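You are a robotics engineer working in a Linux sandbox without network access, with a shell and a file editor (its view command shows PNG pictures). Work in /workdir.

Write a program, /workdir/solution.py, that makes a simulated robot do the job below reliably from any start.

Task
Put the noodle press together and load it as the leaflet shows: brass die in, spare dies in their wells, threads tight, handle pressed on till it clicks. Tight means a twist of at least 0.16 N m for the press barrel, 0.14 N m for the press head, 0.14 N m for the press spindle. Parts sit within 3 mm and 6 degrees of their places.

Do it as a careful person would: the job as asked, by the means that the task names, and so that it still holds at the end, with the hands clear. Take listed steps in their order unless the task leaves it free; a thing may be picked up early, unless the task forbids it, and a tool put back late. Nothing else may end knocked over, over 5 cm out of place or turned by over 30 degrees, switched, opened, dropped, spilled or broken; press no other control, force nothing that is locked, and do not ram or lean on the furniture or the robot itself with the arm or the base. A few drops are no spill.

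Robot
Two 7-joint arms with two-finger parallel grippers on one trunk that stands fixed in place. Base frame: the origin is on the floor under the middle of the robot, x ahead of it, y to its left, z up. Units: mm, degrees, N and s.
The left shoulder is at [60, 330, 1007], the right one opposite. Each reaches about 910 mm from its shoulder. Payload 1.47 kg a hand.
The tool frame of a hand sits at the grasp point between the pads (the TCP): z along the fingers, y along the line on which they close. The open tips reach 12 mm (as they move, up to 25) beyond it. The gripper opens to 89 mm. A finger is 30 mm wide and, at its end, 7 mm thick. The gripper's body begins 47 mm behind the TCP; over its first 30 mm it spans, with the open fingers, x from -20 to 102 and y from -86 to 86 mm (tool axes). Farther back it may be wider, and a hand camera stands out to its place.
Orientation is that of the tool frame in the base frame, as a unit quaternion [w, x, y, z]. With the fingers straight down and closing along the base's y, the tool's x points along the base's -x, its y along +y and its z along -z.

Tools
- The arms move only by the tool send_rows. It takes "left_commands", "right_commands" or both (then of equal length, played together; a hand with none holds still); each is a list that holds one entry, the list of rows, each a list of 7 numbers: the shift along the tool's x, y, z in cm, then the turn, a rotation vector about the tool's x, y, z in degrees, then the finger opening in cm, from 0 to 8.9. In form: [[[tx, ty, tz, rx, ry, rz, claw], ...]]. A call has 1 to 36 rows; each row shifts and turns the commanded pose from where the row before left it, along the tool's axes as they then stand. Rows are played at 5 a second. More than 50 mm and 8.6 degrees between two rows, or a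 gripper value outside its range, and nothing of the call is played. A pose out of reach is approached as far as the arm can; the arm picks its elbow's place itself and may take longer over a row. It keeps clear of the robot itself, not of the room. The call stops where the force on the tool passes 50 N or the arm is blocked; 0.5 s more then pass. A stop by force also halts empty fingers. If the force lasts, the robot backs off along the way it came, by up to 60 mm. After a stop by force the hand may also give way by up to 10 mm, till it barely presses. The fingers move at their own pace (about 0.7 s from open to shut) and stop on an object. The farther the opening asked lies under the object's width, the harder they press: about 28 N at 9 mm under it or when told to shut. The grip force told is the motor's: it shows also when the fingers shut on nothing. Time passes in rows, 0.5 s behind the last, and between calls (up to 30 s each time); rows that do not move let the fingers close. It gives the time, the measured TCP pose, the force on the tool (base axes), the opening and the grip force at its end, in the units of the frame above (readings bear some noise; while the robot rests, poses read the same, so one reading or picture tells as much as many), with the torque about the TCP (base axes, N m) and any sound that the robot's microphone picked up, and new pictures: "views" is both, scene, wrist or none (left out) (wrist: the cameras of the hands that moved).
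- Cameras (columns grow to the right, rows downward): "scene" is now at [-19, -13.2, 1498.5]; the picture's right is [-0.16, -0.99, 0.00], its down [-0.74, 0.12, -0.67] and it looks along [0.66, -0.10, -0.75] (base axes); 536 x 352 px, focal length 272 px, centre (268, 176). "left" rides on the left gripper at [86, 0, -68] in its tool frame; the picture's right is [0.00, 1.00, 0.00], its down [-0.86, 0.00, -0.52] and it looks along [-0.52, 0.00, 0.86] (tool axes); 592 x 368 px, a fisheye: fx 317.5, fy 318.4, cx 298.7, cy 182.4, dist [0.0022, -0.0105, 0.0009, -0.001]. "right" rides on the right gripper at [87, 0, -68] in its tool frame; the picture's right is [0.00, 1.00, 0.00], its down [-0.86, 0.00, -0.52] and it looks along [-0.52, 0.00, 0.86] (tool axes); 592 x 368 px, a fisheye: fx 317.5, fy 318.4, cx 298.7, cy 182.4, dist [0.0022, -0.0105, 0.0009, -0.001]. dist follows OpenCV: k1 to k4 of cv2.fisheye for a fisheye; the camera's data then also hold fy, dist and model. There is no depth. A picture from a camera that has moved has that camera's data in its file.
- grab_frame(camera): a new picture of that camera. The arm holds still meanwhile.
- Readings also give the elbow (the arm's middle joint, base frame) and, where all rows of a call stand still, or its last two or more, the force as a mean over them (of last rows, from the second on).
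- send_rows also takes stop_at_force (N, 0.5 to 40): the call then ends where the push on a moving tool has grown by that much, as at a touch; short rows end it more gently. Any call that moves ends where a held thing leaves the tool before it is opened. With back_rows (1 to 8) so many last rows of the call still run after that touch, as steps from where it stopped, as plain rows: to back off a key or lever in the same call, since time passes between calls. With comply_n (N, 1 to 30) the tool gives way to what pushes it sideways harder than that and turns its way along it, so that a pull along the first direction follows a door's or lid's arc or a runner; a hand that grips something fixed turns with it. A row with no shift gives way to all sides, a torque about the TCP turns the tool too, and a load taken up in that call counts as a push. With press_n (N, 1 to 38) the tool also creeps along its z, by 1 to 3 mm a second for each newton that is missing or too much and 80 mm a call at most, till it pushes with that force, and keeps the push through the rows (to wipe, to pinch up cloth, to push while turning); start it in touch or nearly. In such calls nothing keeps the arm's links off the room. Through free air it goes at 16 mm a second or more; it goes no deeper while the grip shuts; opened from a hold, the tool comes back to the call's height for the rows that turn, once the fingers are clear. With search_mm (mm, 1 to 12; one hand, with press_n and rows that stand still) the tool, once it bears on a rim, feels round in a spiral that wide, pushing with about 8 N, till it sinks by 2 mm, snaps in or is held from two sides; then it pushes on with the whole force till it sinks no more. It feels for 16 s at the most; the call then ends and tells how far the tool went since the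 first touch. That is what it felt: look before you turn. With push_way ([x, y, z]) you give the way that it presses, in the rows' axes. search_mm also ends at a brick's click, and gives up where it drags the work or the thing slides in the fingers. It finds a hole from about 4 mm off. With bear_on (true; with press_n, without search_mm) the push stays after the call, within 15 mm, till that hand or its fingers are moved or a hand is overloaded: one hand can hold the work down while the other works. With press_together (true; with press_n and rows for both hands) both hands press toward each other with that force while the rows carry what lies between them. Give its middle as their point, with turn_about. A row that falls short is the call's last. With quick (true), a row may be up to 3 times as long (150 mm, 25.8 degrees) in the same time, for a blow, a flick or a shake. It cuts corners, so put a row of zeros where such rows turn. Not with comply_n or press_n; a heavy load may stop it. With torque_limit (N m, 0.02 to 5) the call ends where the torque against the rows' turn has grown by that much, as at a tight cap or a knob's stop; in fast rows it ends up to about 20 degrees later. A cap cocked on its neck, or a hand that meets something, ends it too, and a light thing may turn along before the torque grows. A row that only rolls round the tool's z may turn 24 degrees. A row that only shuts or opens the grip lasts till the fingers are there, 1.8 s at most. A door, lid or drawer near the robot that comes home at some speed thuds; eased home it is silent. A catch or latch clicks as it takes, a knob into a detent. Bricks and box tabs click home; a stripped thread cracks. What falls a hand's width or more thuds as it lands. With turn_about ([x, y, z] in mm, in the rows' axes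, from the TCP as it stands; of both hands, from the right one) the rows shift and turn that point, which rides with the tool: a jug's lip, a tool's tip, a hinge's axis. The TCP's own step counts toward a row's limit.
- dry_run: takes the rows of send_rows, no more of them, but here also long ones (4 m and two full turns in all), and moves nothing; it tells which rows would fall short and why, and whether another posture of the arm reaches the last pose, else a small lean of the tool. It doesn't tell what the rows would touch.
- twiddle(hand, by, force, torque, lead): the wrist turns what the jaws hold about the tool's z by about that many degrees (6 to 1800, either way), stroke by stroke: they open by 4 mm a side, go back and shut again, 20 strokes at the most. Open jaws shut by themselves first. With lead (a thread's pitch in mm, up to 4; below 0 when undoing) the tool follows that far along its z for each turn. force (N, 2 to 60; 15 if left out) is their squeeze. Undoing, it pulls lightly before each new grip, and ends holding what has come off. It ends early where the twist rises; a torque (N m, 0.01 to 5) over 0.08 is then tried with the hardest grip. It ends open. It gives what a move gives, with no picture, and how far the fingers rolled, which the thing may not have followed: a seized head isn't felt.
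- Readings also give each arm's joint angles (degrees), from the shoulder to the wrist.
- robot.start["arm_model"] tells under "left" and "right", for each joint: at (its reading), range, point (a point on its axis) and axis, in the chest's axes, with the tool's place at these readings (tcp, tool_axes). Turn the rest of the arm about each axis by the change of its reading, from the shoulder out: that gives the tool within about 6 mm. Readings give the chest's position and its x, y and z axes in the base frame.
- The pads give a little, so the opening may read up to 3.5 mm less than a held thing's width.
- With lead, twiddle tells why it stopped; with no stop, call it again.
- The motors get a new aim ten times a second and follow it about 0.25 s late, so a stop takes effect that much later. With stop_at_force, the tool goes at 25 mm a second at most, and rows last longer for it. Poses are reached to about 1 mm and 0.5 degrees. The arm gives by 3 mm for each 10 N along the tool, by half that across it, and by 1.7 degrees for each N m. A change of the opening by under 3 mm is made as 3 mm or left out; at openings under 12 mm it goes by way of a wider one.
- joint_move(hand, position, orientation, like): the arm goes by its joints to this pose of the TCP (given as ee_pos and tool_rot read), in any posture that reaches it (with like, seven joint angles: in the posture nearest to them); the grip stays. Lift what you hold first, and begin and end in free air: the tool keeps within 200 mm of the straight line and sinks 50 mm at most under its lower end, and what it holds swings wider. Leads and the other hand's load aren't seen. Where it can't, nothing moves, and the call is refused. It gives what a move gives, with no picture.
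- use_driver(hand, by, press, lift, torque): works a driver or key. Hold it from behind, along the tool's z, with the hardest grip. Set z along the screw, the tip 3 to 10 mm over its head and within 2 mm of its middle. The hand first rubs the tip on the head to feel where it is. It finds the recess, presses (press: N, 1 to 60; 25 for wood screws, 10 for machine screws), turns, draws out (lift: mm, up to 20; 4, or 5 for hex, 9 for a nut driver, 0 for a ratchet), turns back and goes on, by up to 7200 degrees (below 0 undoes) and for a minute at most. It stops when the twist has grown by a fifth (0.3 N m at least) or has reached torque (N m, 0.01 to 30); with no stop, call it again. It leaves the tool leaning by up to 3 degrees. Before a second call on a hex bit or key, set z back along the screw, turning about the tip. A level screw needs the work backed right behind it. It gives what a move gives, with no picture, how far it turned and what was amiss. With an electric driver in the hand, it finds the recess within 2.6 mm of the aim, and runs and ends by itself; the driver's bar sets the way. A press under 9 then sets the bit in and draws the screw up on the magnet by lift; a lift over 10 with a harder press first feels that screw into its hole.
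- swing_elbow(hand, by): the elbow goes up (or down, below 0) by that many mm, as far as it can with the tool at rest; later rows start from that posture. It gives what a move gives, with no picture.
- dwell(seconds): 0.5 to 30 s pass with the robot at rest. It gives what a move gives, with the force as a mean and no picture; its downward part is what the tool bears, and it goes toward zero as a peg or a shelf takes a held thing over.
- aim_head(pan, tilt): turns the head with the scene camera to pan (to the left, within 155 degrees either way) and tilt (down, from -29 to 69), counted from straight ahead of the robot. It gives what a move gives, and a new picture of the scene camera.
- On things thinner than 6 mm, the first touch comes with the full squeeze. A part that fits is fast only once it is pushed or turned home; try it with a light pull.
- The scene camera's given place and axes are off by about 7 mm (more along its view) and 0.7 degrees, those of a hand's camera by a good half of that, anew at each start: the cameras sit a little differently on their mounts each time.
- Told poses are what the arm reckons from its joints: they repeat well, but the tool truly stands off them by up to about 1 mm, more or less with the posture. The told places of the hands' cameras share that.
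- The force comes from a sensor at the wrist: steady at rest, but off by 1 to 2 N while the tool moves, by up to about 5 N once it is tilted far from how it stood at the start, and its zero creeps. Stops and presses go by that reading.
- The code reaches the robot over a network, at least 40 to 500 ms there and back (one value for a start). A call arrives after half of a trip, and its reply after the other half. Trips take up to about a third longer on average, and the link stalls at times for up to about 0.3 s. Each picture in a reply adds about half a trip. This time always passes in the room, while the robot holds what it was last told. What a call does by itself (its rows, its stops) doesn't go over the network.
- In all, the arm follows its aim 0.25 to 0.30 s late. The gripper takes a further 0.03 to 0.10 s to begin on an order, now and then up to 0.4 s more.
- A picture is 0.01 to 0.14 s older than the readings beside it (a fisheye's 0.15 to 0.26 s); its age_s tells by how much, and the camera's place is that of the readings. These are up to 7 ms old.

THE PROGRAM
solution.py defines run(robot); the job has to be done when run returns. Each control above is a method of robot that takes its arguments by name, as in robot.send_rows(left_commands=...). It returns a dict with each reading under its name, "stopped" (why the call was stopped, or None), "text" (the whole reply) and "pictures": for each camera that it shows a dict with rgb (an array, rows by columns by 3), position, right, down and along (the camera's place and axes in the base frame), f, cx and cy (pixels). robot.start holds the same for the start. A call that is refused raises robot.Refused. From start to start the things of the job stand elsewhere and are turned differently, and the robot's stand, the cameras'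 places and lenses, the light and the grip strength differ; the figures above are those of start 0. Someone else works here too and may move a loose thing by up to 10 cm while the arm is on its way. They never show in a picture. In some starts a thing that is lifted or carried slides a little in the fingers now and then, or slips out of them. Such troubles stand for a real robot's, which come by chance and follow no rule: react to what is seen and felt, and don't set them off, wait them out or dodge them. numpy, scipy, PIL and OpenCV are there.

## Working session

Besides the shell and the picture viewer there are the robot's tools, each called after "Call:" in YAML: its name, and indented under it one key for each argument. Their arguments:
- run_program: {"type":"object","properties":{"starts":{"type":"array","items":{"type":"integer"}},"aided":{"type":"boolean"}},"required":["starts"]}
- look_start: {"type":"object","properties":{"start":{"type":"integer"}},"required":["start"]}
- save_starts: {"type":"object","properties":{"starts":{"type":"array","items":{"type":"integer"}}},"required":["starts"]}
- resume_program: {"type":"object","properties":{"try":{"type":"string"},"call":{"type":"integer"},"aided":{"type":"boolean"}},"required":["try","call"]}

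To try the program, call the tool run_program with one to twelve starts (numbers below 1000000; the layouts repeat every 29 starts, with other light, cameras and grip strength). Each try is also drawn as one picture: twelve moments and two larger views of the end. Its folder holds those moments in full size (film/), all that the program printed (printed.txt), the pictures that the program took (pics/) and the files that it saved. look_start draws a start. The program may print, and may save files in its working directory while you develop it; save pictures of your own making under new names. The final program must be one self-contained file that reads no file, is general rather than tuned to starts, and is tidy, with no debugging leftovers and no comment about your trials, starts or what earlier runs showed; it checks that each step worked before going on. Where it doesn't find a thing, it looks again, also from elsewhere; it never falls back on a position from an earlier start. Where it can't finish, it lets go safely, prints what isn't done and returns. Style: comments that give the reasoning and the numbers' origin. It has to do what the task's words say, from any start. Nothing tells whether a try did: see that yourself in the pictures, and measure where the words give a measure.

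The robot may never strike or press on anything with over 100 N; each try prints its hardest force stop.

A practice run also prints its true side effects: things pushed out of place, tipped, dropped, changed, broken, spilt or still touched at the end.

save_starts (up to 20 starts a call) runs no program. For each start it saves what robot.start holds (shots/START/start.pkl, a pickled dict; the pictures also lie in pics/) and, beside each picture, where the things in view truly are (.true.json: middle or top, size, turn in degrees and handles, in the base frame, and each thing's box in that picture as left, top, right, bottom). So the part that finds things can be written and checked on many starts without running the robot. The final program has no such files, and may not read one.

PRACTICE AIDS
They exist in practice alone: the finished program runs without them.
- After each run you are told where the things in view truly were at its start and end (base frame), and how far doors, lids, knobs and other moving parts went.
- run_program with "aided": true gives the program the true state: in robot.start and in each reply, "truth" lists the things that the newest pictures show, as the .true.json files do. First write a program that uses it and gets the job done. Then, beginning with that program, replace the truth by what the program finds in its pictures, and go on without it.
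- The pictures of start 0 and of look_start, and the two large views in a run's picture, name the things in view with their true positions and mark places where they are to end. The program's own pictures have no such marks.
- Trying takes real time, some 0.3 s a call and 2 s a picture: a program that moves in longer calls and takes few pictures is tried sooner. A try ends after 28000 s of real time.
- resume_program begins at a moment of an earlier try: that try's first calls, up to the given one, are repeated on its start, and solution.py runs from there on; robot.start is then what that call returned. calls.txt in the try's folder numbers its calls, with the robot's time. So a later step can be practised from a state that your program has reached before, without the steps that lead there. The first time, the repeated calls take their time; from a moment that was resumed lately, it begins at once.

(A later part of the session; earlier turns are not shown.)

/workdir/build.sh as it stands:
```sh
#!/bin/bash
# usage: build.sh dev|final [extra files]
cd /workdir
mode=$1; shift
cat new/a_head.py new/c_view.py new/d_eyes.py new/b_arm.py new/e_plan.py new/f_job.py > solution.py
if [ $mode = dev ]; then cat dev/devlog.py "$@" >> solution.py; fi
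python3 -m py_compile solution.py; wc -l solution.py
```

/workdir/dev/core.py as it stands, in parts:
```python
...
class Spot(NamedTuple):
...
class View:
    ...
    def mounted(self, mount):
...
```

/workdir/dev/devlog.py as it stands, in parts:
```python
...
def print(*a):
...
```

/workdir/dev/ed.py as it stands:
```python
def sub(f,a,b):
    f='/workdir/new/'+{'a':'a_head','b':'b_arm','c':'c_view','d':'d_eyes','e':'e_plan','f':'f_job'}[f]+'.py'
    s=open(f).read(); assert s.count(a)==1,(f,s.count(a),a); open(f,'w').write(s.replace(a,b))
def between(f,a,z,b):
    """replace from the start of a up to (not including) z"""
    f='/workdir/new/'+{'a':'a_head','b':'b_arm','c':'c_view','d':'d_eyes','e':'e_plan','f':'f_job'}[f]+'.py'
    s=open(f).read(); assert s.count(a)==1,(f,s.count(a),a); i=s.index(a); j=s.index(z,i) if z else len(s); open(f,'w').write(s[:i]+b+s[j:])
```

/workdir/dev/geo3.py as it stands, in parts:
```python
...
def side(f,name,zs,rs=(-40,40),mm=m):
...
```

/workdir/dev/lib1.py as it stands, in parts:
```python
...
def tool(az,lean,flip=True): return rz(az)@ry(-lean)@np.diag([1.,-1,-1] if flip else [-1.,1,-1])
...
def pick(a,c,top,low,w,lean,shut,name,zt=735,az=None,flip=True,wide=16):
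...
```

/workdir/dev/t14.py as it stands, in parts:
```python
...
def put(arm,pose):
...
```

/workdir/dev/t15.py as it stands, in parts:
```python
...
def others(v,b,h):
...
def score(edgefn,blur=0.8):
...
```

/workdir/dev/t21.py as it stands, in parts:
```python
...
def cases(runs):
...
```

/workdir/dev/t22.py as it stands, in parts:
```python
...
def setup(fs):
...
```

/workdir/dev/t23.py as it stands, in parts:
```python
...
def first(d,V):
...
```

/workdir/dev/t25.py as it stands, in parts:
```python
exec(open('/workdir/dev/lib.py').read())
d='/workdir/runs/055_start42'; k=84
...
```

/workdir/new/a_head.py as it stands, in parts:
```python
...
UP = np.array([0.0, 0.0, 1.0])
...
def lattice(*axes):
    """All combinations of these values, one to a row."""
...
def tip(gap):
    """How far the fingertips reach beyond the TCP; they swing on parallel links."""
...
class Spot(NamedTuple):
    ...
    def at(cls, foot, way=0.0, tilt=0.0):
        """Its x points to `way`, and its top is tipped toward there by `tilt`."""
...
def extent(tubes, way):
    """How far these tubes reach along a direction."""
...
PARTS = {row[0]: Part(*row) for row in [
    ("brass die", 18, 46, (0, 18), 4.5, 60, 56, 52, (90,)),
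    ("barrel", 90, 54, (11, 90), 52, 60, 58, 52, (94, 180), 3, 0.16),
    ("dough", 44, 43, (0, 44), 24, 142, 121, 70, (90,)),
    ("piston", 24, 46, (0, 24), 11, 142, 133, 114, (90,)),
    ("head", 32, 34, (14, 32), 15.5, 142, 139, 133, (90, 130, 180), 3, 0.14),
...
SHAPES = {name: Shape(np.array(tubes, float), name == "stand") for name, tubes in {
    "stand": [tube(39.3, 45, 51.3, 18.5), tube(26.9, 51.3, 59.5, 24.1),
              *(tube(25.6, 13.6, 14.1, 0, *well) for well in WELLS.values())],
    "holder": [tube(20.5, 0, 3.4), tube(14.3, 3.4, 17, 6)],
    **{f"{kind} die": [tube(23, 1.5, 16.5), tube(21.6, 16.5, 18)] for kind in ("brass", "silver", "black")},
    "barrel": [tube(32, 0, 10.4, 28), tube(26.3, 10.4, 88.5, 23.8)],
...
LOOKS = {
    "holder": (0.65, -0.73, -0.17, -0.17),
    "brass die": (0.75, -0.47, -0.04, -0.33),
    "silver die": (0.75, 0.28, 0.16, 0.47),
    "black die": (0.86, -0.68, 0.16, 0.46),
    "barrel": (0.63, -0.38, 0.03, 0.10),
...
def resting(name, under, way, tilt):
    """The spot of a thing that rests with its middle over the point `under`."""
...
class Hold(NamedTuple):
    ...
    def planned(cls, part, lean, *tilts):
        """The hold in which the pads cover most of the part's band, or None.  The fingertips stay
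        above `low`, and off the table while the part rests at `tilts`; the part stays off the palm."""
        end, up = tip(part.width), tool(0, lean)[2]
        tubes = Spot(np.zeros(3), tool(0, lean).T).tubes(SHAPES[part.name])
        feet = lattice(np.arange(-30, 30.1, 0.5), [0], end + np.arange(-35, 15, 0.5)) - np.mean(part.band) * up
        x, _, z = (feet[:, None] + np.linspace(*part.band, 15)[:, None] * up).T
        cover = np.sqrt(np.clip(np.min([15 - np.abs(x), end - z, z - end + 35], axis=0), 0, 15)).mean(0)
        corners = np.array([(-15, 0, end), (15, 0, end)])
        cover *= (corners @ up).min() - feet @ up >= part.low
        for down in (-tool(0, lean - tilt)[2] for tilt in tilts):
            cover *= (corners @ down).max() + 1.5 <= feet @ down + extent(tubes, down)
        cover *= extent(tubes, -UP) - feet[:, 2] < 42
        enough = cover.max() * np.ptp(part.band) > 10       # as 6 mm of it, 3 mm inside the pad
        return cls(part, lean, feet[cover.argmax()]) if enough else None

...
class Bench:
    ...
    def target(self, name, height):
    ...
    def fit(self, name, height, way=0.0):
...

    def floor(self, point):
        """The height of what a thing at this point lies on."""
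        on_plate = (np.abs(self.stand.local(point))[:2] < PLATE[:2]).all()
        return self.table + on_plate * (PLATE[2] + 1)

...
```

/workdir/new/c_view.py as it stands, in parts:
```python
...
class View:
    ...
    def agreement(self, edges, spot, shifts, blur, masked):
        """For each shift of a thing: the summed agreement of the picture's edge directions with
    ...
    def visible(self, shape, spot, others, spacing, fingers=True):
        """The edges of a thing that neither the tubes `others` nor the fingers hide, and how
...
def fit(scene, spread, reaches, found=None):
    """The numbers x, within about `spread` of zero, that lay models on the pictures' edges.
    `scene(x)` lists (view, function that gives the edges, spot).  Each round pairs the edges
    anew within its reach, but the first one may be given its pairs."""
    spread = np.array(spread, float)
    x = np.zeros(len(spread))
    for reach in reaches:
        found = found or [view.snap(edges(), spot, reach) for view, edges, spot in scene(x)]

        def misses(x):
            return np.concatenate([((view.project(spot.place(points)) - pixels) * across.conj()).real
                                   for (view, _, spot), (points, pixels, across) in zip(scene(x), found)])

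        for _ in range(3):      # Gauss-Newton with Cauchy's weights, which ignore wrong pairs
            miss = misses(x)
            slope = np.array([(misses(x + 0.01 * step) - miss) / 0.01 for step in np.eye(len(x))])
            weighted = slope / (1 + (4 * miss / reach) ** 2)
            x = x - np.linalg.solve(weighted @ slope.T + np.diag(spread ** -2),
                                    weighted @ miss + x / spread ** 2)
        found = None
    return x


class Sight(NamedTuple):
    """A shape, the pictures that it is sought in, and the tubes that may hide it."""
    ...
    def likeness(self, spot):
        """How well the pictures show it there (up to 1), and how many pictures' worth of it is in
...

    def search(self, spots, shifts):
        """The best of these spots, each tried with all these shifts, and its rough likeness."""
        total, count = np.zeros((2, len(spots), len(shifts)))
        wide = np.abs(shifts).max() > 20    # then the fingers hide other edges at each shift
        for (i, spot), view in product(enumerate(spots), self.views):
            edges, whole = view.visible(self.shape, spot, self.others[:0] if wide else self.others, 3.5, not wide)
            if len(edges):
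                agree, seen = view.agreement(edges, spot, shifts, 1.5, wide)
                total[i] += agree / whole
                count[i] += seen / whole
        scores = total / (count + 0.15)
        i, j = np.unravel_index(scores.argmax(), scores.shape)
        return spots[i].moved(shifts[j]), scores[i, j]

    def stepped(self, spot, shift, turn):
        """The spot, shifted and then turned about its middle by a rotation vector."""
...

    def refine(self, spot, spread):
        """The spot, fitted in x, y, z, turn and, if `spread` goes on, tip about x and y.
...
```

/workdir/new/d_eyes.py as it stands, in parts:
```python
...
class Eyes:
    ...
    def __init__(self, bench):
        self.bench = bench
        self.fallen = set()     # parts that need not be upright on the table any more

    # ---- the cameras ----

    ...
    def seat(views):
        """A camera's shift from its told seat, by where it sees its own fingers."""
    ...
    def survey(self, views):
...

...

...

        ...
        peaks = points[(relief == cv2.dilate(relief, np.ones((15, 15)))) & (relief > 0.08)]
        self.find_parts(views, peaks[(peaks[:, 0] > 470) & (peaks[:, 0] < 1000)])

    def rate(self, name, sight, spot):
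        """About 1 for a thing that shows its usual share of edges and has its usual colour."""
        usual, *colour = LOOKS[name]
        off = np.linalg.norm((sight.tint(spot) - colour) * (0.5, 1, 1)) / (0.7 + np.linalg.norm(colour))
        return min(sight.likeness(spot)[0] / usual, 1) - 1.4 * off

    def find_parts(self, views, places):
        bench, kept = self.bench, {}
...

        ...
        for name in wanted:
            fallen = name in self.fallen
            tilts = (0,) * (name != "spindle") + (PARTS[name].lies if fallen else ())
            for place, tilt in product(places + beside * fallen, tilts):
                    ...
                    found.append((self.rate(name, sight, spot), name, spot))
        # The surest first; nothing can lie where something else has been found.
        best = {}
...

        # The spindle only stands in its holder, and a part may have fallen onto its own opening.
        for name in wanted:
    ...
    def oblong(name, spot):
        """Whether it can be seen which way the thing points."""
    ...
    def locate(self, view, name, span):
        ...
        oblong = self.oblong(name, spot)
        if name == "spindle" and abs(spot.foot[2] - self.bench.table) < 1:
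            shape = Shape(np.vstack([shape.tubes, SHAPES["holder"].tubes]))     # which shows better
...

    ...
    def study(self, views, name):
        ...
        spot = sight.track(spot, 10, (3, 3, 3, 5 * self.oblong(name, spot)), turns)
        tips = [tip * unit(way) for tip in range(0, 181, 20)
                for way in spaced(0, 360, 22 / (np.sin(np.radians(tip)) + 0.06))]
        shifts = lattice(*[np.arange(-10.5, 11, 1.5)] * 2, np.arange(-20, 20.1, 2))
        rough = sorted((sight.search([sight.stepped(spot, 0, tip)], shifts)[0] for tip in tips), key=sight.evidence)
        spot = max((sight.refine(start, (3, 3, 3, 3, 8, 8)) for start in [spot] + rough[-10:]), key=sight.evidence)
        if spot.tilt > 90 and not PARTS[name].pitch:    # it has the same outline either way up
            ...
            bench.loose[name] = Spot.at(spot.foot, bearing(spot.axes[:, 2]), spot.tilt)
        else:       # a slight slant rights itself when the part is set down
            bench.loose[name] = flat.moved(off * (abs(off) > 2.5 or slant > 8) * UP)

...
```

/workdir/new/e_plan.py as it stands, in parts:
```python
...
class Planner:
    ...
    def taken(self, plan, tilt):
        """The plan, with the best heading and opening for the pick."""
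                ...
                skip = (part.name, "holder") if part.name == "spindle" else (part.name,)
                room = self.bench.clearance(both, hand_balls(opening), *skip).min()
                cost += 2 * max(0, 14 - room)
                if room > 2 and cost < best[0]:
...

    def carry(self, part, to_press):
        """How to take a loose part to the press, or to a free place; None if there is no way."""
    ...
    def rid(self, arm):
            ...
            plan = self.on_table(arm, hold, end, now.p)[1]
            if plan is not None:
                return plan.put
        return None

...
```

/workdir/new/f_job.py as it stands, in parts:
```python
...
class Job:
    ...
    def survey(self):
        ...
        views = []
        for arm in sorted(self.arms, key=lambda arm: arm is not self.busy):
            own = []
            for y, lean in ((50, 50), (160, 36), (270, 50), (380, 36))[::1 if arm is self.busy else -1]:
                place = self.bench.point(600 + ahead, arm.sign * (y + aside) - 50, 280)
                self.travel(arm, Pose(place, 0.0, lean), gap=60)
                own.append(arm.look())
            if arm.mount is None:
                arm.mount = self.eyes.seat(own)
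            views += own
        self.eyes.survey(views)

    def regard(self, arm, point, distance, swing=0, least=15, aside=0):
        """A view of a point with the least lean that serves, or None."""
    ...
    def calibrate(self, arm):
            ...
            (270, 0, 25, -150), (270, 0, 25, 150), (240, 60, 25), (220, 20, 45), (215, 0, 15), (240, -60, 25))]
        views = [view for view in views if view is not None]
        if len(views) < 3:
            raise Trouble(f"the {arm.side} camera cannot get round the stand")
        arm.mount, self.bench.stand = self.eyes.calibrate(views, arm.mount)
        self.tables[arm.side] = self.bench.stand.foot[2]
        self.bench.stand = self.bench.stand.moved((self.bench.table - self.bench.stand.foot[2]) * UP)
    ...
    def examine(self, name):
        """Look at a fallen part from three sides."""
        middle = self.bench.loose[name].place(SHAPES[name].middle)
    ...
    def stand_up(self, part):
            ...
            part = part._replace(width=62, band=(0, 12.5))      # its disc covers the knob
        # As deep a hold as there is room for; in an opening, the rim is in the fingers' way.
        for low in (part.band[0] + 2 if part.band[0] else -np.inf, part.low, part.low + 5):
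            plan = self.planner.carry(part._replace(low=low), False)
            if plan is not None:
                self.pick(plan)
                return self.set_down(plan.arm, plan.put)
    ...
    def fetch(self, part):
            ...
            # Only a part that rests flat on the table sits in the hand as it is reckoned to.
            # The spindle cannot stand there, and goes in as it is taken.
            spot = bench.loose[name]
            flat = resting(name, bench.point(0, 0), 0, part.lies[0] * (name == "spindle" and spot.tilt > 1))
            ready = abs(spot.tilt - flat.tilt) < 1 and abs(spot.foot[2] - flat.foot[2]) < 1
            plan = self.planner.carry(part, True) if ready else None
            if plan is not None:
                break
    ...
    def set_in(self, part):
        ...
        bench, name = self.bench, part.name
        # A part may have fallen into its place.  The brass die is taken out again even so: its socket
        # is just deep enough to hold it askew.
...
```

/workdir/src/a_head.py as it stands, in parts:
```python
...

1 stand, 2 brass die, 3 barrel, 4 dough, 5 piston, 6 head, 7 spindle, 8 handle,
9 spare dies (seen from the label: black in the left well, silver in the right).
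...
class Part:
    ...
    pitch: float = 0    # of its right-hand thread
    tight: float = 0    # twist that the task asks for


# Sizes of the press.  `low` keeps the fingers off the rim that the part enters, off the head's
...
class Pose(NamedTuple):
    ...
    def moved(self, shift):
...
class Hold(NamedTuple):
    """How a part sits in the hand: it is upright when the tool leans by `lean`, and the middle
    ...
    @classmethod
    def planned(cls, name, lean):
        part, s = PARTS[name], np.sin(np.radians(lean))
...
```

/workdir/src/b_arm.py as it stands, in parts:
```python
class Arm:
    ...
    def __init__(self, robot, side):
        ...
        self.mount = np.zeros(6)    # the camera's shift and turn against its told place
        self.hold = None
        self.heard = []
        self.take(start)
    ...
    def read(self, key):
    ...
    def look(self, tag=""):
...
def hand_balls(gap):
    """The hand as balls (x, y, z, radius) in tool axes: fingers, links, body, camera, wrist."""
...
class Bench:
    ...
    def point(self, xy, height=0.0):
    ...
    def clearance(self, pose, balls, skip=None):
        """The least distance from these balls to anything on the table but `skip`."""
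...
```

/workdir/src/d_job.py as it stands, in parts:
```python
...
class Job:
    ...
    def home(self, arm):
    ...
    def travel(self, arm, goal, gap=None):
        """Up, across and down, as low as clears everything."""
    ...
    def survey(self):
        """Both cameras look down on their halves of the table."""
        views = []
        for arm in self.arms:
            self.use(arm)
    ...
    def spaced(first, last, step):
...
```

View /tmp/m.png

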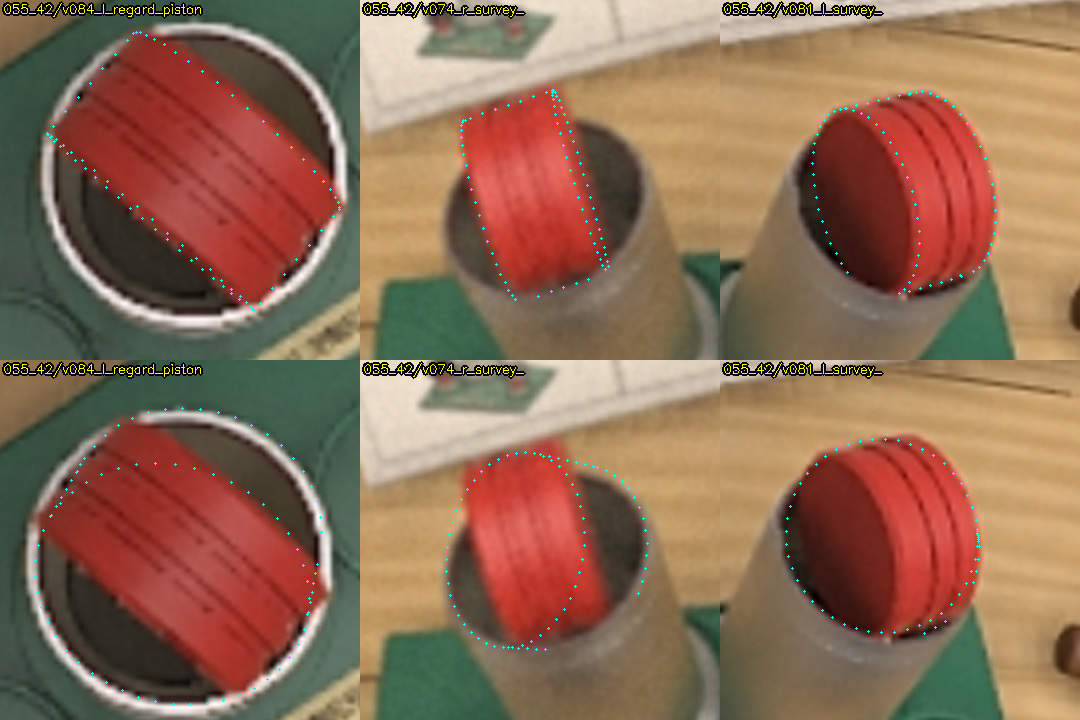

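```bash
cd /workdir; cp -r new new_v4; python3 - <<'EOF'
exec(open('dev/ed.py').read())
# ---- hold
sub('a',"""    tight: float = 0    # twist that the task asks for
""","""    tight: float = 0    # twist that the task asks for
    sunk: float = 0     # how deep it lies in something, once it has fallen
""")
between('a',"    def planned(cls","        cover *= extent(tubes, -UP)",'''    def planned(cls, part, lean, first=0, last=0):
        """The hold in which the pads cover most of the part's band, nearest to its middle, or None.
        The fingertips stay above `low`, and off what the part rests on at its first and its last tilt;
        the part stays off the palm."""
        end, up = tip(part.width), tool(0, lean)[2]
        tubes = Spot(np.zeros(3), tool(0, lean).T).tubes(SHAPES[part.name])
        middles = lattice(np.arange(-30, 30.1, 0.5), [0], end + np.arange(-35, 15, 0.5))
        feet = middles - np.mean(part.band) * up
        x, _, z = (feet[:, None] + np.linspace(*part.band, 15)[:, None] * up).T
        cover = np.sqrt(np.clip(np.min([15 - np.abs(x), end - z, z - end + 35], axis=0), 0, 15)).mean(0)
        cover *= 1 - np.linalg.norm(middles - (0, 0, end - 17), axis=1) / 1000
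        corners = np.array([(-15, 0, end), (15, 0, end)])
        cover *= (corners @ up).min() - feet @ up >= part.low
        for tilt, clear in ((first, 1.5 + part.sunk), (last, 1.5)):
            down = -tool(0, lean - tilt)[2]
            cover *= (corners @ down).max() + clear <= feet @ down + extent(tubes, down)
''')
sub('a',"""    def floor(self, point):""","""    def in_holder(self, spot):
        return "holder" in self.loose and np.linalg.norm(spot.foot - self.loose["holder"].foot) < 6 and spot.tilt < 1

    def floor(self, point):""")
# ---- search
between('c',"    def search(self, spots","    def stepped(self",'''    def scores(self, spots, shifts):
        """The rough likeness of each of these spots with each of these shifts."""
        total, count = np.zeros((2, len(spots), len(shifts)))
        wide = np.abs(shifts).max() > 20    # then the fingers hide other edges at each shift
        for (i, spot), view in product(enumerate(spots), self.views):
            edges, whole = view.visible(self.shape, spot, self.others[:0] if wide else self.others, 3.5, not wide)
            if len(edges):
                agree, seen = view.agreement(edges, spot, shifts, 1.5, wide)
                total[i] += agree / whole
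                count[i] += seen / whole
        return total / (count + 0.15)

    def search(self, spots, shifts, less=0):
        """The best of these spots with the best of these shifts, and its score."""
        scores = self.scores(spots, shifts) - less
        i, j = np.unravel_index(scores.argmax(), scores.shape)
        return spots[i].moved(shifts[j]), scores[i, j]

    def near(self, place):
        \"\"\"With only the four pictures that show this place best.\"\"\"
        return self._replace(views=sorted(self.views, key=lambda view: np.linalg.norm(view.eye - place))[:4])

''')
sub('d',"""        self.fallen = set()     # parts that need not be upright on the table any more
""","""        self.fallen = set()     # parts that need not be upright on the table any more
        self.before = []        # views of the table from when the spindle was still in its holder
""")
sub('d',"""        self.find_parts(views, peaks[(peaks[:, 0] > 470) & (peaks[:, 0] < 1000)])
""","""        self.find_parts(views, peaks[(peaks[:, 0] > 470) & (peaks[:, 0] < 1000)])
        if "spindle" not in self.fallen:
            self.before = views

    def past(self, name, sight):
        \"\"\"The spindle's outline is faint, and little more than two straight lines, like that of the label
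        or of the table's edge.  So what could be taken for it before it fell is counted against it.\"\"\"
        return sight._replace(views=self.before * (name == "spindle"))
""")
sub('d',"""        return min(sight.likeness(spot)[0] / usual, 1) - 1.4 * off
""","""        old = 0 if self.bench.in_holder(spot) else max(self.past(name, sight).likeness(spot)[0], 0)
        return min((sight.likeness(spot)[0] - old) / usual, 1) - 1.4 * off
""")
between('d',"            fallen = name in self.fallen\n","        # The surest first",'''            fallen, sight = name in self.fallen, Sight(SHAPES[name], views, others)
            tilts = (0, *PARTS[name].lies) if fallen else (0,)
            if name == "spindle":   # with one end on the stand's plate, it leans by up to 18 degrees
                tilts = (*tilts, 66, 102) * fallen
            for place, tilt in product(places + beside * fallen, tilts):
                ways = range(0, 360, 12) if tilt % 180 else range(0, 180, 12) if name == "handle" else [0]
                spots = [resting(name, place, way, tilt) for way in ways]
                old = self.past(name, sight).near(place).scores(spots, shifts)
                spot, rough = sight.near(place).search(spots, shifts, np.maximum(old, 0))
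                if rough > 0.4 * LOOKS[name][0]:
                    spot = sight.refine(spot, (3, 3, 3 * fallen, 5 * self.oblong(name, spot)))
                    found.append((self.rate(name, sight, spot), name, spot))
''')
sub('d',"# The spindle only stands in its holder, and","# The spindle stands in its holder, and")
sub('d',"""name == "spindle" and abs(spot.foot[2] - self.bench.table) < 1:""","""name == "spindle" and self.bench.in_holder(spot):""")
sub('d',"""range(0, 181, 20)
                for way in spaced(0, 360, 22 / (np.sin(np.radians(tip)) + 0.06))]""","""range(0, 181, 15)
                for way in spaced(0, 360, 16 / (np.sin(np.radians(tip)) + 0.04))]""")
sub('d',"rough[-10:]","rough[-15:]")
sub('d',"""        else:       # a slight slant rights itself when the part is set down
            bench.loose[name] = flat.moved(off * (abs(off) > 2.5 or slant > 8) * UP)""",
"""        else:       # a slight slant rights itself when the part is set down; heights are good to 3 mm
            bench.loose[name] = flat.moved(off * (abs(off) > 4 or slant > 8) * UP)""")
# ---- job
sub('b',"""        self.hold = None
        self.heard""","""        self.views = []         # of the last survey
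        self.hold = None
        self.heard""")
between('f',"        views = []\n        for arm in sorted","    def regard(",'''        for arm in sorted(self.arms, key=lambda arm: arm is not self.busy):
            arm.views = []
            for y, lean in ((50, 50), (160, 36), (270, 50), (380, 36))[::1 if arm is self.busy else -1]:
                place = self.bench.point(600 + ahead, arm.sign * (y + aside) - 50, 280)
                self.travel(arm, Pose(place, 0.0, lean), gap=60)
                arm.views.append(arm.look())
            if arm.mount is None:
                arm.mount = self.eyes.seat(arm.views)
        self.eyes.survey([view for arm in self.arms for view in arm.views])

''')
sub('f',"""        self.tables[arm.side] = self""","""        for view in arm.views:
            view.mounted(arm.mount)
        self.tables[arm.side] = self""")
between('f','''        """Look at a fallen part from three sides."""''',"        views = [view for view in views if view is not None]\n        if views:",
'''        """Look at a fallen part from three sides.  Slanting views tell it from a rim that it lies on."""
        middle = self.bench.loose[name].place(SHAPES[name].middle)
        arm = min(self.arms, key=lambda arm: np.linalg.norm(middle - arm.shoulder) - 100 * (arm is self.busy))
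        views = [self.regard(arm, middle, 190, -35 * side, least, 120 * side)
                 or self.regard(arm, middle, 260, 0, 10, 140 * side) for side, least in ((-1, 10), (0, 50), (1, 10))]
''')
between('f',"        # As deep a hold as there is room for","            if plan is not None:\n                self.pick(plan)",
'''        # As deep a hold as there is room for; in an opening, the rim is in the fingers' way.
        low = part.band[0] + 2 if part.band[0] else -np.inf
        for sunk in range(0, 28, 3):
            plan = self.planner.carry(part._replace(low=low, sunk=sunk), False)
''')
sub('f',"""            spot = bench.loose[name]
            flat = resting(name, bench.point(0, 0), 0, part.lies[0] * (name == "spindle" and spot.tilt > 1))
            ready = abs(spot.tilt - flat.tilt) < 1 and abs(spot.foot[2] - flat.foot[2]) < 1
""","""            spot = bench.loose[name]
            flat = resting(name, bench.point(0, 0), 0, part.lies[0] * (name == "spindle"))
            ready = (abs(spot.tilt - flat.tilt) < 1 and abs(spot.foot[2] - flat.foot[2]) < 1
                     or name == "spindle" and spot.tilt < 1)
""")
sub('f',"# The spindle cannot stand there, and goes in as it is taken.","# The spindle cannot be stood up there, so it goes in from lying, or from wherever it stands.")
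EOF
cat > dev/t26.py <<'EOF'
# find_parts on all saved surveys after a fall
from t23 import *
for i,(d,k,fs,n,t) in enumerate(cases(sys.argv[2:])):
    if sys.argv[1] not in ('all',n): continue
    V,b,e=setup(fs); e.before=first(d,V); t0=time.time(); e.survey(V); s=b.loose.get(n)
    sight=Sight(SHAPES[n],V,b.tubes(n))
    print(d[-11:],k,n,t['centre'],t['tilt'],'->',s and ((s.place(PARTS[n].height/2*UP)-t['centre']).round(0),round(s.tilt),'rate %.2f'%e.rate(n,sight,s)),round(time.time()-t0),flush=True)
EOF
cd dev; export OMP_NUM_THREADS=1 OPENBLAS_NUM_THREADS=1; (python3 t26.py spindle 054 > /tmp/a.txt 2>&1 &); python3 t26.py spindle 055; sleep 10; cat /tmp/a.txt
```

```text
055_start44 109 spindle [747.0, -131.0, 755.0] 66 -> (array([ 3.,  1., -1.]), 66, 'rate 0.56') 53
055_start46 214 spindle [697.0, -119.0, 786.0] 0 -> (array([ 1.,  0., -1.]), 0, 'rate 0.73') 47
054_start39 108 spindle [751.0, -125.0, 759.0] 90 -> (array([ 1., -8., -7.]), 102, 'rate 0.32') 54
054_start41 121 spindle [672.0, -183.0, 749.0] 98 -> (array([-0., -0.,  0.]), 102, 'rate 0.77') 54
```

```bash
cd /workdir/dev; export OMP_NUM_THREADS=1 OPENBLAS_NUM_THREADS=1; cat > t27.py <<'EOF'
exec(open('/workdir/dev/lib.py').read())
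G={}; exec(open('/workdir/new_v4/a_head.py').read(),G)
for n,p in PARTS.items():
    out=[]
    for lean in (-19,-10,0,10,19,28,37,52):
        a=G['Hold'].planned(G['PARTS'][n],lean,0,0); b=Hold.planned(p,lean,0,0)
        out.append('-' if a is None and b is None else 'DIFF' if a is None or b is None else str((b.foot-a.foot)[[0,2]].round(1)))
    print(n,*out)
p=PARTS['barrel']._replace(low=13)
for lean in (60,94,131): print(lean,G['Hold'].planned(G['PARTS']['barrel']._replace(low=13),lean,94,90).foot,Hold.planned(p,lean,94,90).foot)
p=PARTS['spindle']
for lean in (50,60,74): print(lean,G['Hold'].planned(G['PARTS']['spindle'],lean,84,84).foot,Hold.planned(p,lean,84,84).foot)
# cocked in the mouth
from t14 import setup,put
j=setup(13); b=j.bench
for a in j.arms: put(a,j.home(a))
for n in ('brass die','barrel','dough'): b.fit(n,PARTS[n].home)
def trial(n,h,tilt):
  res=[]
  for way in range(0,360,45):
    s=Spot.at((0,0,0),way,tilt); b.loose[n]=s.moved(b.target('',h)-s.place(PARTS[n].height/2*UP)); r='NONE'; t0=time.time()
    for sunk in range(0,28,3):
        p=j.planner.carry(PARTS[n]._replace(low=-np.inf,sunk=sunk),False)
        if p: r=f'{sunk}:{p.arm.side[0]}{p.hold.lean-p.tilt:.0f}>{p.put.lean:.0f}'; break
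    res.append(r+f'({time.time()-t0:.0f}s)')
  print(n,tilt,*res,flush=True)
trial('piston',149,53); trial('piston',149,90); trial('piston',146,25)
del b.loose['piston']
for n in ('brass die','barrel','dough'): del b.fitted[n]
trial('brass die',65,24); trial('brass die',61,0)
EOF
python3 t27.py
```

```text
brass die [0. 0.] [0. 0.] [1.5 0. ] [0. 0.] [0. 0.] [0. 0.] [0. 0.] [0. 0.]
barrel [0. 0.] [0. 0.] [ 0. -6.] [0. 0.] [0. 0.] [0. 0.] [0. 0.] [0. 0.]
dough [0. 0.] [0. 0.] [0. 0.] [0. 0.] [0. 0.] [0. 0.] [0. 0.] [0. 0.]
piston [0. 0.] [0. 0.] [2. 0.] [0. 0.] [0. 0.] [0. 0.] [0. 0.] [0. 0.]
head [0. 0.] [0. 0.] [0. 0.] [0. 0.] [0. 0.] [0. 0.] [0. 0.] [0. 0.]
spindle [0. 0.] [0. 0.] [0. 0.] [0. 0.] [0. 0.] [0. 0.] [0. 0.] [0. 0.]
handle [0. 0.] [0. 0.] [0. 0.] [0. 0.] [0. 0.] [0. 0.] [0. 0.] [0. 0.]
black die [0. 0.] [0. 0.] [1. 0.] [0. 0.] [0. 0.] [0. 0.] [0. 0.] [0. 0.]
silver die [0. 0.] [0. 0.] [1. 0.] [0. 0.] [0. 0.] [0. 0.] [0. 0.] [0. 0.]
60 [-43.73   0.    27.57] [-43.73   0.    30.57]
94 [-41.88   0.    -2.7 ] [-47.38   0.     1.8 ]
131 [-21.11   0.   -15.81] [-29.61   0.   -17.81]
50 [-40.28   0.    57.82] [-40.28   0.    57.82]
60 [-47.93   0.    48.75] [-47.93   0.    48.75]
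74 [-56.31   0.    33.57] [-55.81   0.    33.57]
piston 53 0:r10>45(4s) 0:r10>45(4s) 0:l43>-10(4s) 0:l25>-28(3s) 0:r25>-28(2s) 0:r25>-28(3s) 0:r25>-28(4s) 0:l22>39(5s)
piston 90 0:r10>10(3s) 0:r10>10(3s) 0:l46>-38(3s) 0:r37>-35(2s) 0:r37>-35(2s) 0:r40>-32(2s) 0:r40>-32(3s) 0:r-22>-22(3s)
piston 25 0:r10>35(3s) 0:r10>35(3s) 0:l43>18(6s) 0:l19>-6(3s) 0:r10>-15(2s) 0:r10>-15(2s) 0:r19>-6(4s) 0:l22>47(5s)
brass die 24 0:r10>34(3s) 0:r10>34(3s) 0:r13>37(4s) 0:l16>-8(2s) 0:r10>-14(2s) 0:r10>-14(2s) 0:r10>-14(2s) 0:r10>34(4s)
brass die 0 0:r10>10(2s) 0:r10>10(2s) 0:r10>10(2s) 0:r10>10(2s) 0:r10>10(2s) 0:r10>10(2s) 0:r10>10(2s) 0:r10>10(2s)
```

```bash
cd /workdir; python3 - <<'EOF'
exec(open('dev/ed.py').read())
sub('e',"""                room = self.bench.clearance(both, hand_balls(opening), *skip).min()
""","""                room = min(self.bench.clearance(both, hand_balls(gap), *skip).min() for gap in (opening, part.width))
""")
EOF
cd dev; export OMP_NUM_THREADS=1 OPENBLAS_NUM_THREADS=1; (python3 t26.py all 055 > /tmp/a.txt 2>&1 &);  python3 t27.py | tail -5; python3 t14.py 0 | cut -c1-250 > /tmp/b.txt; diff <(cut -d'|' -f1-8 /tmp/b.txt) <(cut -d'|' -f1-8 /tmp/t14_0.txt); grep -c . /tmp/b.txt; grep -E 'FAIL|ROUTE' /tmp/b.txt; cat /tmp/a.txt
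```

```text
Still running in the background as job /tmp/bash_jobs.1000/72afafac63b6 (pid 3444).
```

```bash
cat /tmp/bash_jobs.1000/72afafac63b6/stdout; cat /tmp/a.txt; ps aux | grep python | head
```

```text
055_start42 36 barrel [788.0, 79.0, 780.0] 0 -> (array([ 1., -1.,  0.]), 0, 'rate 0.75') 25
055_start42 59 piston [724.0, -62.0, 884.0] 53 -> (array([  2.,  -1., -23.]), 0, 'rate 0.46') 10
055_start42 158 black die [668.0, 67.0, 744.0] 0 -> (array([ 0., -0., -1.]), 0, 'rate 0.86') 19
055_start43 45 brass die [616.0, 48.0, 762.0] 0 -> (array([ 1.,  1., -1.]), 0, 'rate 0.98') 17
055_start43 70 barrel [850.0, 169.0, 780.0] 0 -> (array([2., 1., 0.]), 0, 'rate 0.95') 37
055_start44 31 brass die [633.0, 12.0, 744.0] 180 -> (array([ 1., -0., -1.]), 0, 'rate 0.93') 16
055_start44 59 piston [616.0, -279.0, 747.0] 0 -> (array([-42., 197.,   0.]), 0, 'rate 0.87') 10
055_start44 84 head [743.0, 89.0, 761.0] 21 -> (array([ -1.,  -1., -13.]), 180, 'rate 0.55') 32
055_start44 109 spindle [747.0, -131.0, 755.0] 66 -> (array([ 3.,  1., -1.]), 66, 'rate 0.56') 59
055_start44 201 black die [624.0, 114.0, 744.0] 0 -> (array([ 1.,  0., -1.]), 0, 'rate 0.95') 66
055_start45 31 brass die [554.0, 48.0, 744.0] 0 -> (array([ 16., -37.,  -1.]), 0, 'rate 0.93') 14
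055_start45 64 head [751.0, 152.0, 751.0] 0 -> (array([-11., -36., -19.]), 180, 'rate 0.92') 29
055_start45 93 black die [679.0, 53.0, 762.0] 0 -> (array([ 0., -1., -2.]), 0, 'rate 0.80') 13
055_start46 36 barrel [731.0, 204.0, 780.0] 0 -> (array([1., 0., 0.]), 0, 'rate 0.93') 25
055_start46 54 dough [693.0, -201.0, 757.0] 0 -> (array([-0.,  1.,  1.]), 0, 'rate 0.99') 13
055_start46 72 piston [692.0, -202.0, 758.0] 90 -> (array([-0.,  1., -0.]), 90, 'rate 0.68') 11
055_start46 214 spindle [697.0, -119.0, 786.0] 0 -> (array([ 1.,  0., -1.]), 0, 'rate 0.73') 54
055_start46 309 silver die [598.0, -259.0, 744.0] 0 -> (array([1., 1., 1.]), 0, 'rate 0.91') 75
055_start47 36 barrel [844.0, -41.0, 765.0] 94 -> (array([1., 0., 0.]), 94, 'rate 0.35') 29
055_start47 139 black die [620.0, 137.0, 744.0] 0 -> (array([ 1., -1., -1.]), 0, 'rate 0.95') 46
055_start47 160 silver die [637.0, -168.0, 744.0] 0 -> (array([ 1.,  0., -0.]), 0, 'rate 0.92') 44
agent     3713  0.0  0.0   4320  2684 ?        S    19:13   0:00 grep python
```

```bash
kill -- -$(cat /tmp/bash_jobs.1000/72afafac63b6/pid); cd /workdir/dev; export OMP_NUM_THREADS=1 OPENBLAS_NUM_THREADS=1; sed -i 's/for way in range(0,360,45):/for way in (0,180):/' t27.py; timeout 400 python3 -u t27.py > /tmp/c.txt; tail -5 /tmp/c.txt
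```

```text
piston 53 18:r10>39(28s) 15:r13>-40(28s)
piston 90 15:r10>10(18s) 15:l46>-38(21s)
piston 25 15:r37>38(44s) 15:r28>3(40s)
brass die 24 12:r5>29(32s) 12:r13>-11(33s)
brass die 0 NONE(45s) NONE(45s)
```

```bash
cd /workdir; python3 - <<'EOF'
exec(open('dev/ed.py').read())
between('f',"        # A part may have fallen into its place.  The brass die","        for _ in range(3):\n            if name in bench.loose:",
'''        # A part may have fallen into its place.  The brass die's socket can hold it askew, 4 mm too high.
        if name == "brass die" and bench.astray(name) < 6:
            self.examine(name)
        if bench.astray(name) < (3 if name == "brass die" else 6):
            del bench.loose[name]
''')
sub('a',"""    def in_holder(self, spot):""",'''    def astray(self, name):
        """How far a loose part is from its place."""
        home = self.target(name, PARTS[name].home)
        return np.linalg.norm(self.loose[name].foot - home) if name in self.loose else np.inf

    def in_holder(self, spot):''')
sub('f',"range(0, 28, 3)","range(0, 25, 3)")
EOF
cd dev; export OMP_NUM_THREADS=1 OPENBLAS_NUM_THREADS=1; (timeout 500 python3 t14.py 1 > /tmp/b1.txt 2>&1 &); timeout 500 python3 t14.py 0 > /tmp/b0.txt; sleep 5; for i in 0 1; do diff <(cut -d'|' -f1-8 /tmp/b$i.txt) <(cut -d'|' -f1-8 /tmp/t14_$i.txt); done; cat /tmp/b[01].txt | grep -c .; grep -E 'FAIL|ROUTE' /tmp/b[01].txt; cat /tmp/b[01].txt | sed 's/.*room//' | tr '\n' ' '
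```

```text
29
 10  11  11  11  11  11  10  11  11  11  10  10  13  11  10  11  10  11  10  11  10  10  11  11  10  11  11  11  10 
```

```bash
cd /workdir; ./build.sh dev dev/x2.py
```

```text
1921 solution.py
```

Call:
run_program:
  starts: [48,49,50,51,52,53]
  aided: true

```text
start 48: the program ran to its end; ended at 2196 s after 903 calls; force stops 0; side effects: noodle handle on the floor; picture: runs/056_start48/film.png
truly, at the start (base frame, mm): noodle press stand middle [685.0, -52.0, 765.0], turned -114.0 degrees; brass die middle [577.0, 116.0, 744.0], turned -91.0 degrees; dough roll middle [690.0, -244.0, 757.0], turned -74.0 degrees; press piston middle [575.0, -395.0, 747.0], turned -83.0 degrees; silver die middle [543.0, -289.0, 744.0], turned -105.0 degrees; black die middle [625.0, 238.0, 744.0], turned -82.0 degrees; press barrel middle [797.0, 244.0, 780.0], turned -120.0 degrees; press head middle [709.0, 142.0, 751.0], turned -90.0 degrees; press spindle middle [765.0, -365.0, 773.0], turned -90.0 degrees; press handle middle [768.0, -269.0, 745.0], turned -75.0 degrees
truly, at the end (base frame, mm): noodle press stand middle [685.0, -52.0, 765.0], turned -114.0 degrees; silver die middle [646.0, -111.0, 757.0], turned 43.0 degrees; black die middle [702.0, 17.0, 757.0], turned -94.0 degrees; press barrel middle [685.0, -52.0, 833.0], turned -60.0 degrees; press head middle [685.0, -52.0, 885.0], turned -64.0 degrees; press spindle middle [685.0, -52.0, 911.0], turned 42.0 degrees; press handle middle [638.0, -106.0, 10.0], turned 18.0 degrees
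Trouble: the barrel is not in the left hand.
Trouble: the dough is not in the right hand.
Trouble: the head is no longer where it was.
Trouble: the spindle is not in the right hand.
Trouble: the handle is not in the right hand.
Trouble: the handle is not in the right hand.
Trouble: the handle is no longer where it was.
Trouble: the handle is not to be seen.
Trouble: the handle is not to be seen.
Trouble: the handle is not to be seen.
Trouble: the handle is not to be seen.
Trouble: the handle is not to be seen.
Trouble: the silver die is not in the right hand.
Not done: handle.

start 49: the program ran to its end; ended at 1663 s after 819 calls; force stops 0; side effects: none; picture: runs/056_start49/film.png
truly, at the start (base frame, mm): noodle press stand middle [708.0, -46.0, 765.0], turned -85.0 degrees; brass die middle [576.0, 43.0, 744.0], turned -85.0 degrees; dough roll middle [566.0, -76.0, 757.0], turned -110.0 degrees; press piston middle [677.0, -297.0, 747.0], turned -119.0 degrees; silver die middle [556.0, -175.0, 744.0], turned -71.0 degrees; black die middle [540.0, 177.0, 744.0], turned -71.0 degrees; press barrel middle [879.0, 186.0, 780.0], turned -53.0 degrees; press head middle [760.0, 160.0, 751.0], turned -87.0 degrees; press spindle middle [765.0, -365.0, 773.0], turned -90.0 degrees; press handle middle [770.0, -260.0, 745.0], turned -81.0 degrees
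truly, at the end (base frame, mm): noodle press stand middle [708.0, -46.0, 765.0], turned -85.0 degrees; silver die middle [703.0, -116.0, 757.0], turned -62.0 degrees; black die middle [691.0, 23.0, 757.0], turned -107.0 degrees; press barrel middle [708.0, -46.0, 833.0], turned -13.0 degrees; press head middle [708.0, -46.0, 885.0], turned -109.0 degrees; press spindle middle [708.0, -46.0, 911.0], turned 135.0 degrees; press handle middle [708.0, -46.0, 947.0], turned 40.0 degrees
Trouble: the left hand did not arrive (8 mm off).
Trouble: the left hand did not arrive (12 mm off).
Trouble: the dough is not in the right hand.
Trouble: the dough is no longer where it was.
Trouble: the piston is not in the right hand.
Trouble: the head is not in the left hand.
Trouble: the spindle is not in the right hand.
Trouble: the black die is not in the left hand.
The press is assembled and loaded.

start 50: the program ran to its end; ended at 1862 s after 939 calls; force stops 0; side effects: none; picture: runs/056_start50/film.png
truly, at the start (base frame, mm): noodle press stand middle [765.0, -48.0, 765.0], turned -75.0 degrees; brass die middle [539.0, 3.0, 744.0], turned -106.0 degrees; dough roll middle [762.0, -244.0, 757.0], turned -113.0 degrees; press piston middle [607.0, -295.0, 747.0], turned -89.0 degrees; silver die middle [625.0, -190.0, 744.0], turned -77.0 degrees; black die middle [564.0, 93.0, 744.0], turned -89.0 degrees; press barrel middle [649.0, 274.0, 780.0], turned -87.0 degrees; press head middle [646.0, 122.0, 751.0], turned -88.0 degrees; press spindle middle [765.0, -365.0, 773.0], turned -90.0 degrees; press handle middle [696.0, -273.0, 745.0], turned -83.0 degrees
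truly, at the end (base frame, mm): noodle press stand middle [765.0, -48.0, 765.0], turned -75.0 degrees; silver die middle [671.0, -167.0, 744.0], turned -75.0 degrees; black die middle [734.0, 18.0, 760.0], turned -85.0 degrees; press barrel middle [765.0, -48.0, 833.0], turned -63.0 degrees; press head middle [765.0, -48.0, 885.0], turned -68.0 degrees; press handle middle [765.0, -48.0, 947.0], turned -4.0 degrees
Trouble: the brass die is not in the right hand.
Trouble: the left hand did not arrive (65 mm off).
Trouble: the left hand did not arrive (13 mm off).
Trouble: the dough is not in the right hand.
Trouble: the black die is not in the left hand.
Trouble: the right hand did not arrive (45 mm off).
Trouble: the silver die is not in the right hand.
Trouble: the right hand did not arrive (18 mm off).
Trouble: the right hand did not arrive (68 mm off).
Trouble: the right hand did not arrive (19 mm off).
Trouble: the right hand did not arrive (18 mm off).
Trouble: the right hand did not arrive (68 mm off).
Trouble: the right hand did not arrive (18 mm off).
Trouble: the right hand did not arrive (18 mm off).
Not done: silver die.

start 51: the program ran to its end; ended at 1622 s after 794 calls; force stops 0; side effects: noodle die wide is still touched; picture: runs/056_start51/film.png
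truly, at the start (base frame, mm): noodle press stand middle [698.0, -65.0, 765.0], turned -88.0 degrees; brass die middle [660.0, 106.0, 744.0], turned -87.0 degrees; dough roll middle [547.0, -81.0, 757.0], turned -97.0 degrees; press piston middle [535.0, -313.0, 747.0], turned -83.0 degrees; silver die middle [552.0, -158.0, 744.0], turned -56.0 degrees; black die middle [581.0, 97.0, 744.0], turned -105.0 degrees; press barrel middle [669.0, 282.0, 780.0], turned -93.0 degrees; press head middle [798.0, 150.0, 751.0], turned -62.0 degrees; press spindle middle [765.0, -365.0, 773.0], turned -90.0 degrees; press handle middle [748.0, -266.0, 745.0], turned -61.0 degrees
truly, at the end (base frame, mm): noodle press stand middle [698.0, -65.0, 765.0], turned -88.0 degrees; silver die middle [597.0, -268.0, 781.0], turned -67.0 degrees; black die middle [684.0, 5.0, 757.0], turned -126.0 degrees; press barrel middle [698.0, -65.0, 833.0], turned -89.0 degrees; press head middle [698.0, -65.0, 885.0], turned -38.0 degrees; press spindle middle [698.0, -65.0, 911.0], turned -67.0 degrees; press handle middle [698.0, -65.0, 947.0], turned 18.0 degrees
Trouble: the brass die is not in the left hand.
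Trouble: the barrel's thread does not catch.
Trouble: the piston is not in the right hand.
Trouble: the right hand did not arrive (129 mm off).
Trouble: the black die is not in the left hand.
Trouble: the silver die is not in the right hand.
Trouble: the right hand did not arrive (24 mm off).
Trouble: the right hand did not arrive (25 mm off).
Trouble: the right hand did not arrive (22 mm off).
Trouble: the right hand did not arrive (25 mm off).
Trouble: the right hand did not arrive (35 mm off).
Trouble: the right hand did not arrive (22 mm off).
Trouble: the right hand did not arrive (23 mm off).
Trouble: the right hand did not arrive (27 mm off).
Trouble: the right hand did not arrive (53 mm off).
Trouble: the right hand did not arrive (22 mm off).
Trouble: the right hand did not arrive (25 mm off).
Trouble: the right hand did not arrive (24 mm off).
Trouble: the right hand did not arrive (24 mm off).
Trouble: the right hand did not arrive (24 mm off).
Trouble: the right hand did not arrive (26 mm off).
Not done: silver die.

start 52: the program ran to its end; ended at 1244 s after 485 calls; force stops 0; side effects: none; picture: runs/056_start52/film.png
truly, at the start (base frame, mm): noodle press stand middle [714.0, -48.0, 765.0], turned -77.0 degrees; brass die middle [582.0, 52.0, 744.0], turned -88.0 degrees; dough roll middle [547.0, -124.0, 757.0], turned -83.0 degrees; press piston middle [692.0, -396.0, 747.0], turned -99.0 degrees; silver die middle [558.0, -244.0, 744.0], turned -125.0 degrees; black die middle [646.0, 220.0, 744.0], turned -120.0 degrees; press barrel middle [811.0, 227.0, 780.0], turned -113.0 degrees; press head middle [753.0, 129.0, 751.0], turned -106.0 degrees; press spindle middle [765.0, -365.0, 773.0], turned -90.0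 degrees; press handle middle [743.0, -248.0, 745.0], turned -73.0 degrees
truly, at the end (base frame, mm): noodle press stand middle [714.0, -48.0, 765.0], turned -77.0 degrees; brass die middle [713.0, -47.0, 796.0], turned -32.0 degrees; dough roll middle [547.0, -124.0, 757.0], turned -83.0 degrees; press piston middle [692.0, -396.0, 747.0], turned -99.0 degrees; silver die middle [717.0, -119.0, 757.0], turned -117.0 degrees; black die middle [687.0, 18.0, 757.0], turned -136.0 degrees; press barrel middle [793.0, 5.0, 764.0], turned 15.0 degrees; press head middle [753.0, 129.0, 751.0], turned -106.0 degrees; press spindle middle [765.0, -365.0, 773.0], turned -90.0 degrees; press handle middle [743.0, -248.0, 745.0], turned -73.0 degrees
Trouble: the brass die is not in the left hand.
Trouble: the barrel is not in the left hand.
Trouble: the barrel is not in the left hand.
Trouble: the barrel is not in the left hand.
Trouble: the barrel is not in the left hand.
Trouble: the left hand did not arrive (203 mm off).
Trouble: the barrel is not in the left hand.
Trouble: the barrel is not in the left hand.
Trouble: no hand can take the barrel where it is.
Trouble: the silver die is not in the right hand.
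Not done: barrel, dough, piston, head, spindle, handle.

start 53: the program ran to its end; ended at 1063 s after 559 calls; force stops 0; side effects: none; picture: runs/056_start53/film.png
truly, at the start (base frame, mm): noodle press stand middle [670.0, -47.0, 765.0], turned -91.0 degrees; brass die middle [552.0, 72.0, 744.0], turned -122.0 degrees; dough roll middle [630.0, -209.0, 757.0], turned -82.0 degrees; press piston middle [608.0, -402.0, 747.0], turned -64.0 degrees; silver die middle [581.0, -291.0, 744.0], turned -94.0 degrees; black die middle [591.0, 163.0, 744.0], turned -88.0 degrees; press barrel middle [863.0, 252.0, 780.0], turned -111.0 degrees; press head middle [800.0, 113.0, 751.0], turned -85.0 degrees; press spindle middle [765.0, -365.0, 773.0], turned -90.0 degrees; press handle middle [753.0, -237.0, 745.0], turned -79.0 degrees
truly, at the end (base frame, mm): noodle press stand middle [670.0, -47.0, 765.0], turned -91.0 degrees; brass die middle [587.0, 15.0, 750.0], turned -151.0 degrees; dough roll middle [630.0, -209.0, 757.0], turned -82.0 degrees; press piston middle [608.0, -402.0, 747.0], turned -64.0 degrees; silver die middle [676.0, -169.0, 751.0], turned -103.0 degrees; black die middle [659.0, 23.0, 757.0], turned -104.0 degrees; press barrel middle [863.0, 252.0, 780.0], turned -111.0 degrees; press head middle [800.0, 113.0, 751.0], turned -85.0 degrees; press spindle middle [765.0, -365.0, 773.0], turned -90.0 degrees; press handle middle [753.0, -237.0, 745.0], turned -79.0 degrees
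Trouble: the brass die is not in the left hand.
Trouble: the brass die is no longer where it was.
Trouble: the brass die is no longer where it was.
Trouble: the brass die is no longer where it was.
Trouble: the brass die is no longer where it was.
Trouble: the brass die is no longer where it was.
Trouble: the brass die is no longer where it was.
Trouble: the brass die is no longer where it was.
Trouble: the black die is not in the left hand.
Trouble: the black die is no longer where it was.
Trouble: the silver die is not in the right hand.
Trouble: the silver die is no longer where it was.
Trouble: no hand can take the silver die where it is.
Trouble: the left hand did not arrive (75 mm off).
Trouble: the left hand did not arrive (14 mm off).
Trouble: no hand can take the silver die where it is.
Trouble: the left hand did not arrive (74 mm off).
Trouble: the left hand did not arrive (14 mm off).
Not done: brass die, barrel, dough, piston, head, spindle, handle, silver die.
```

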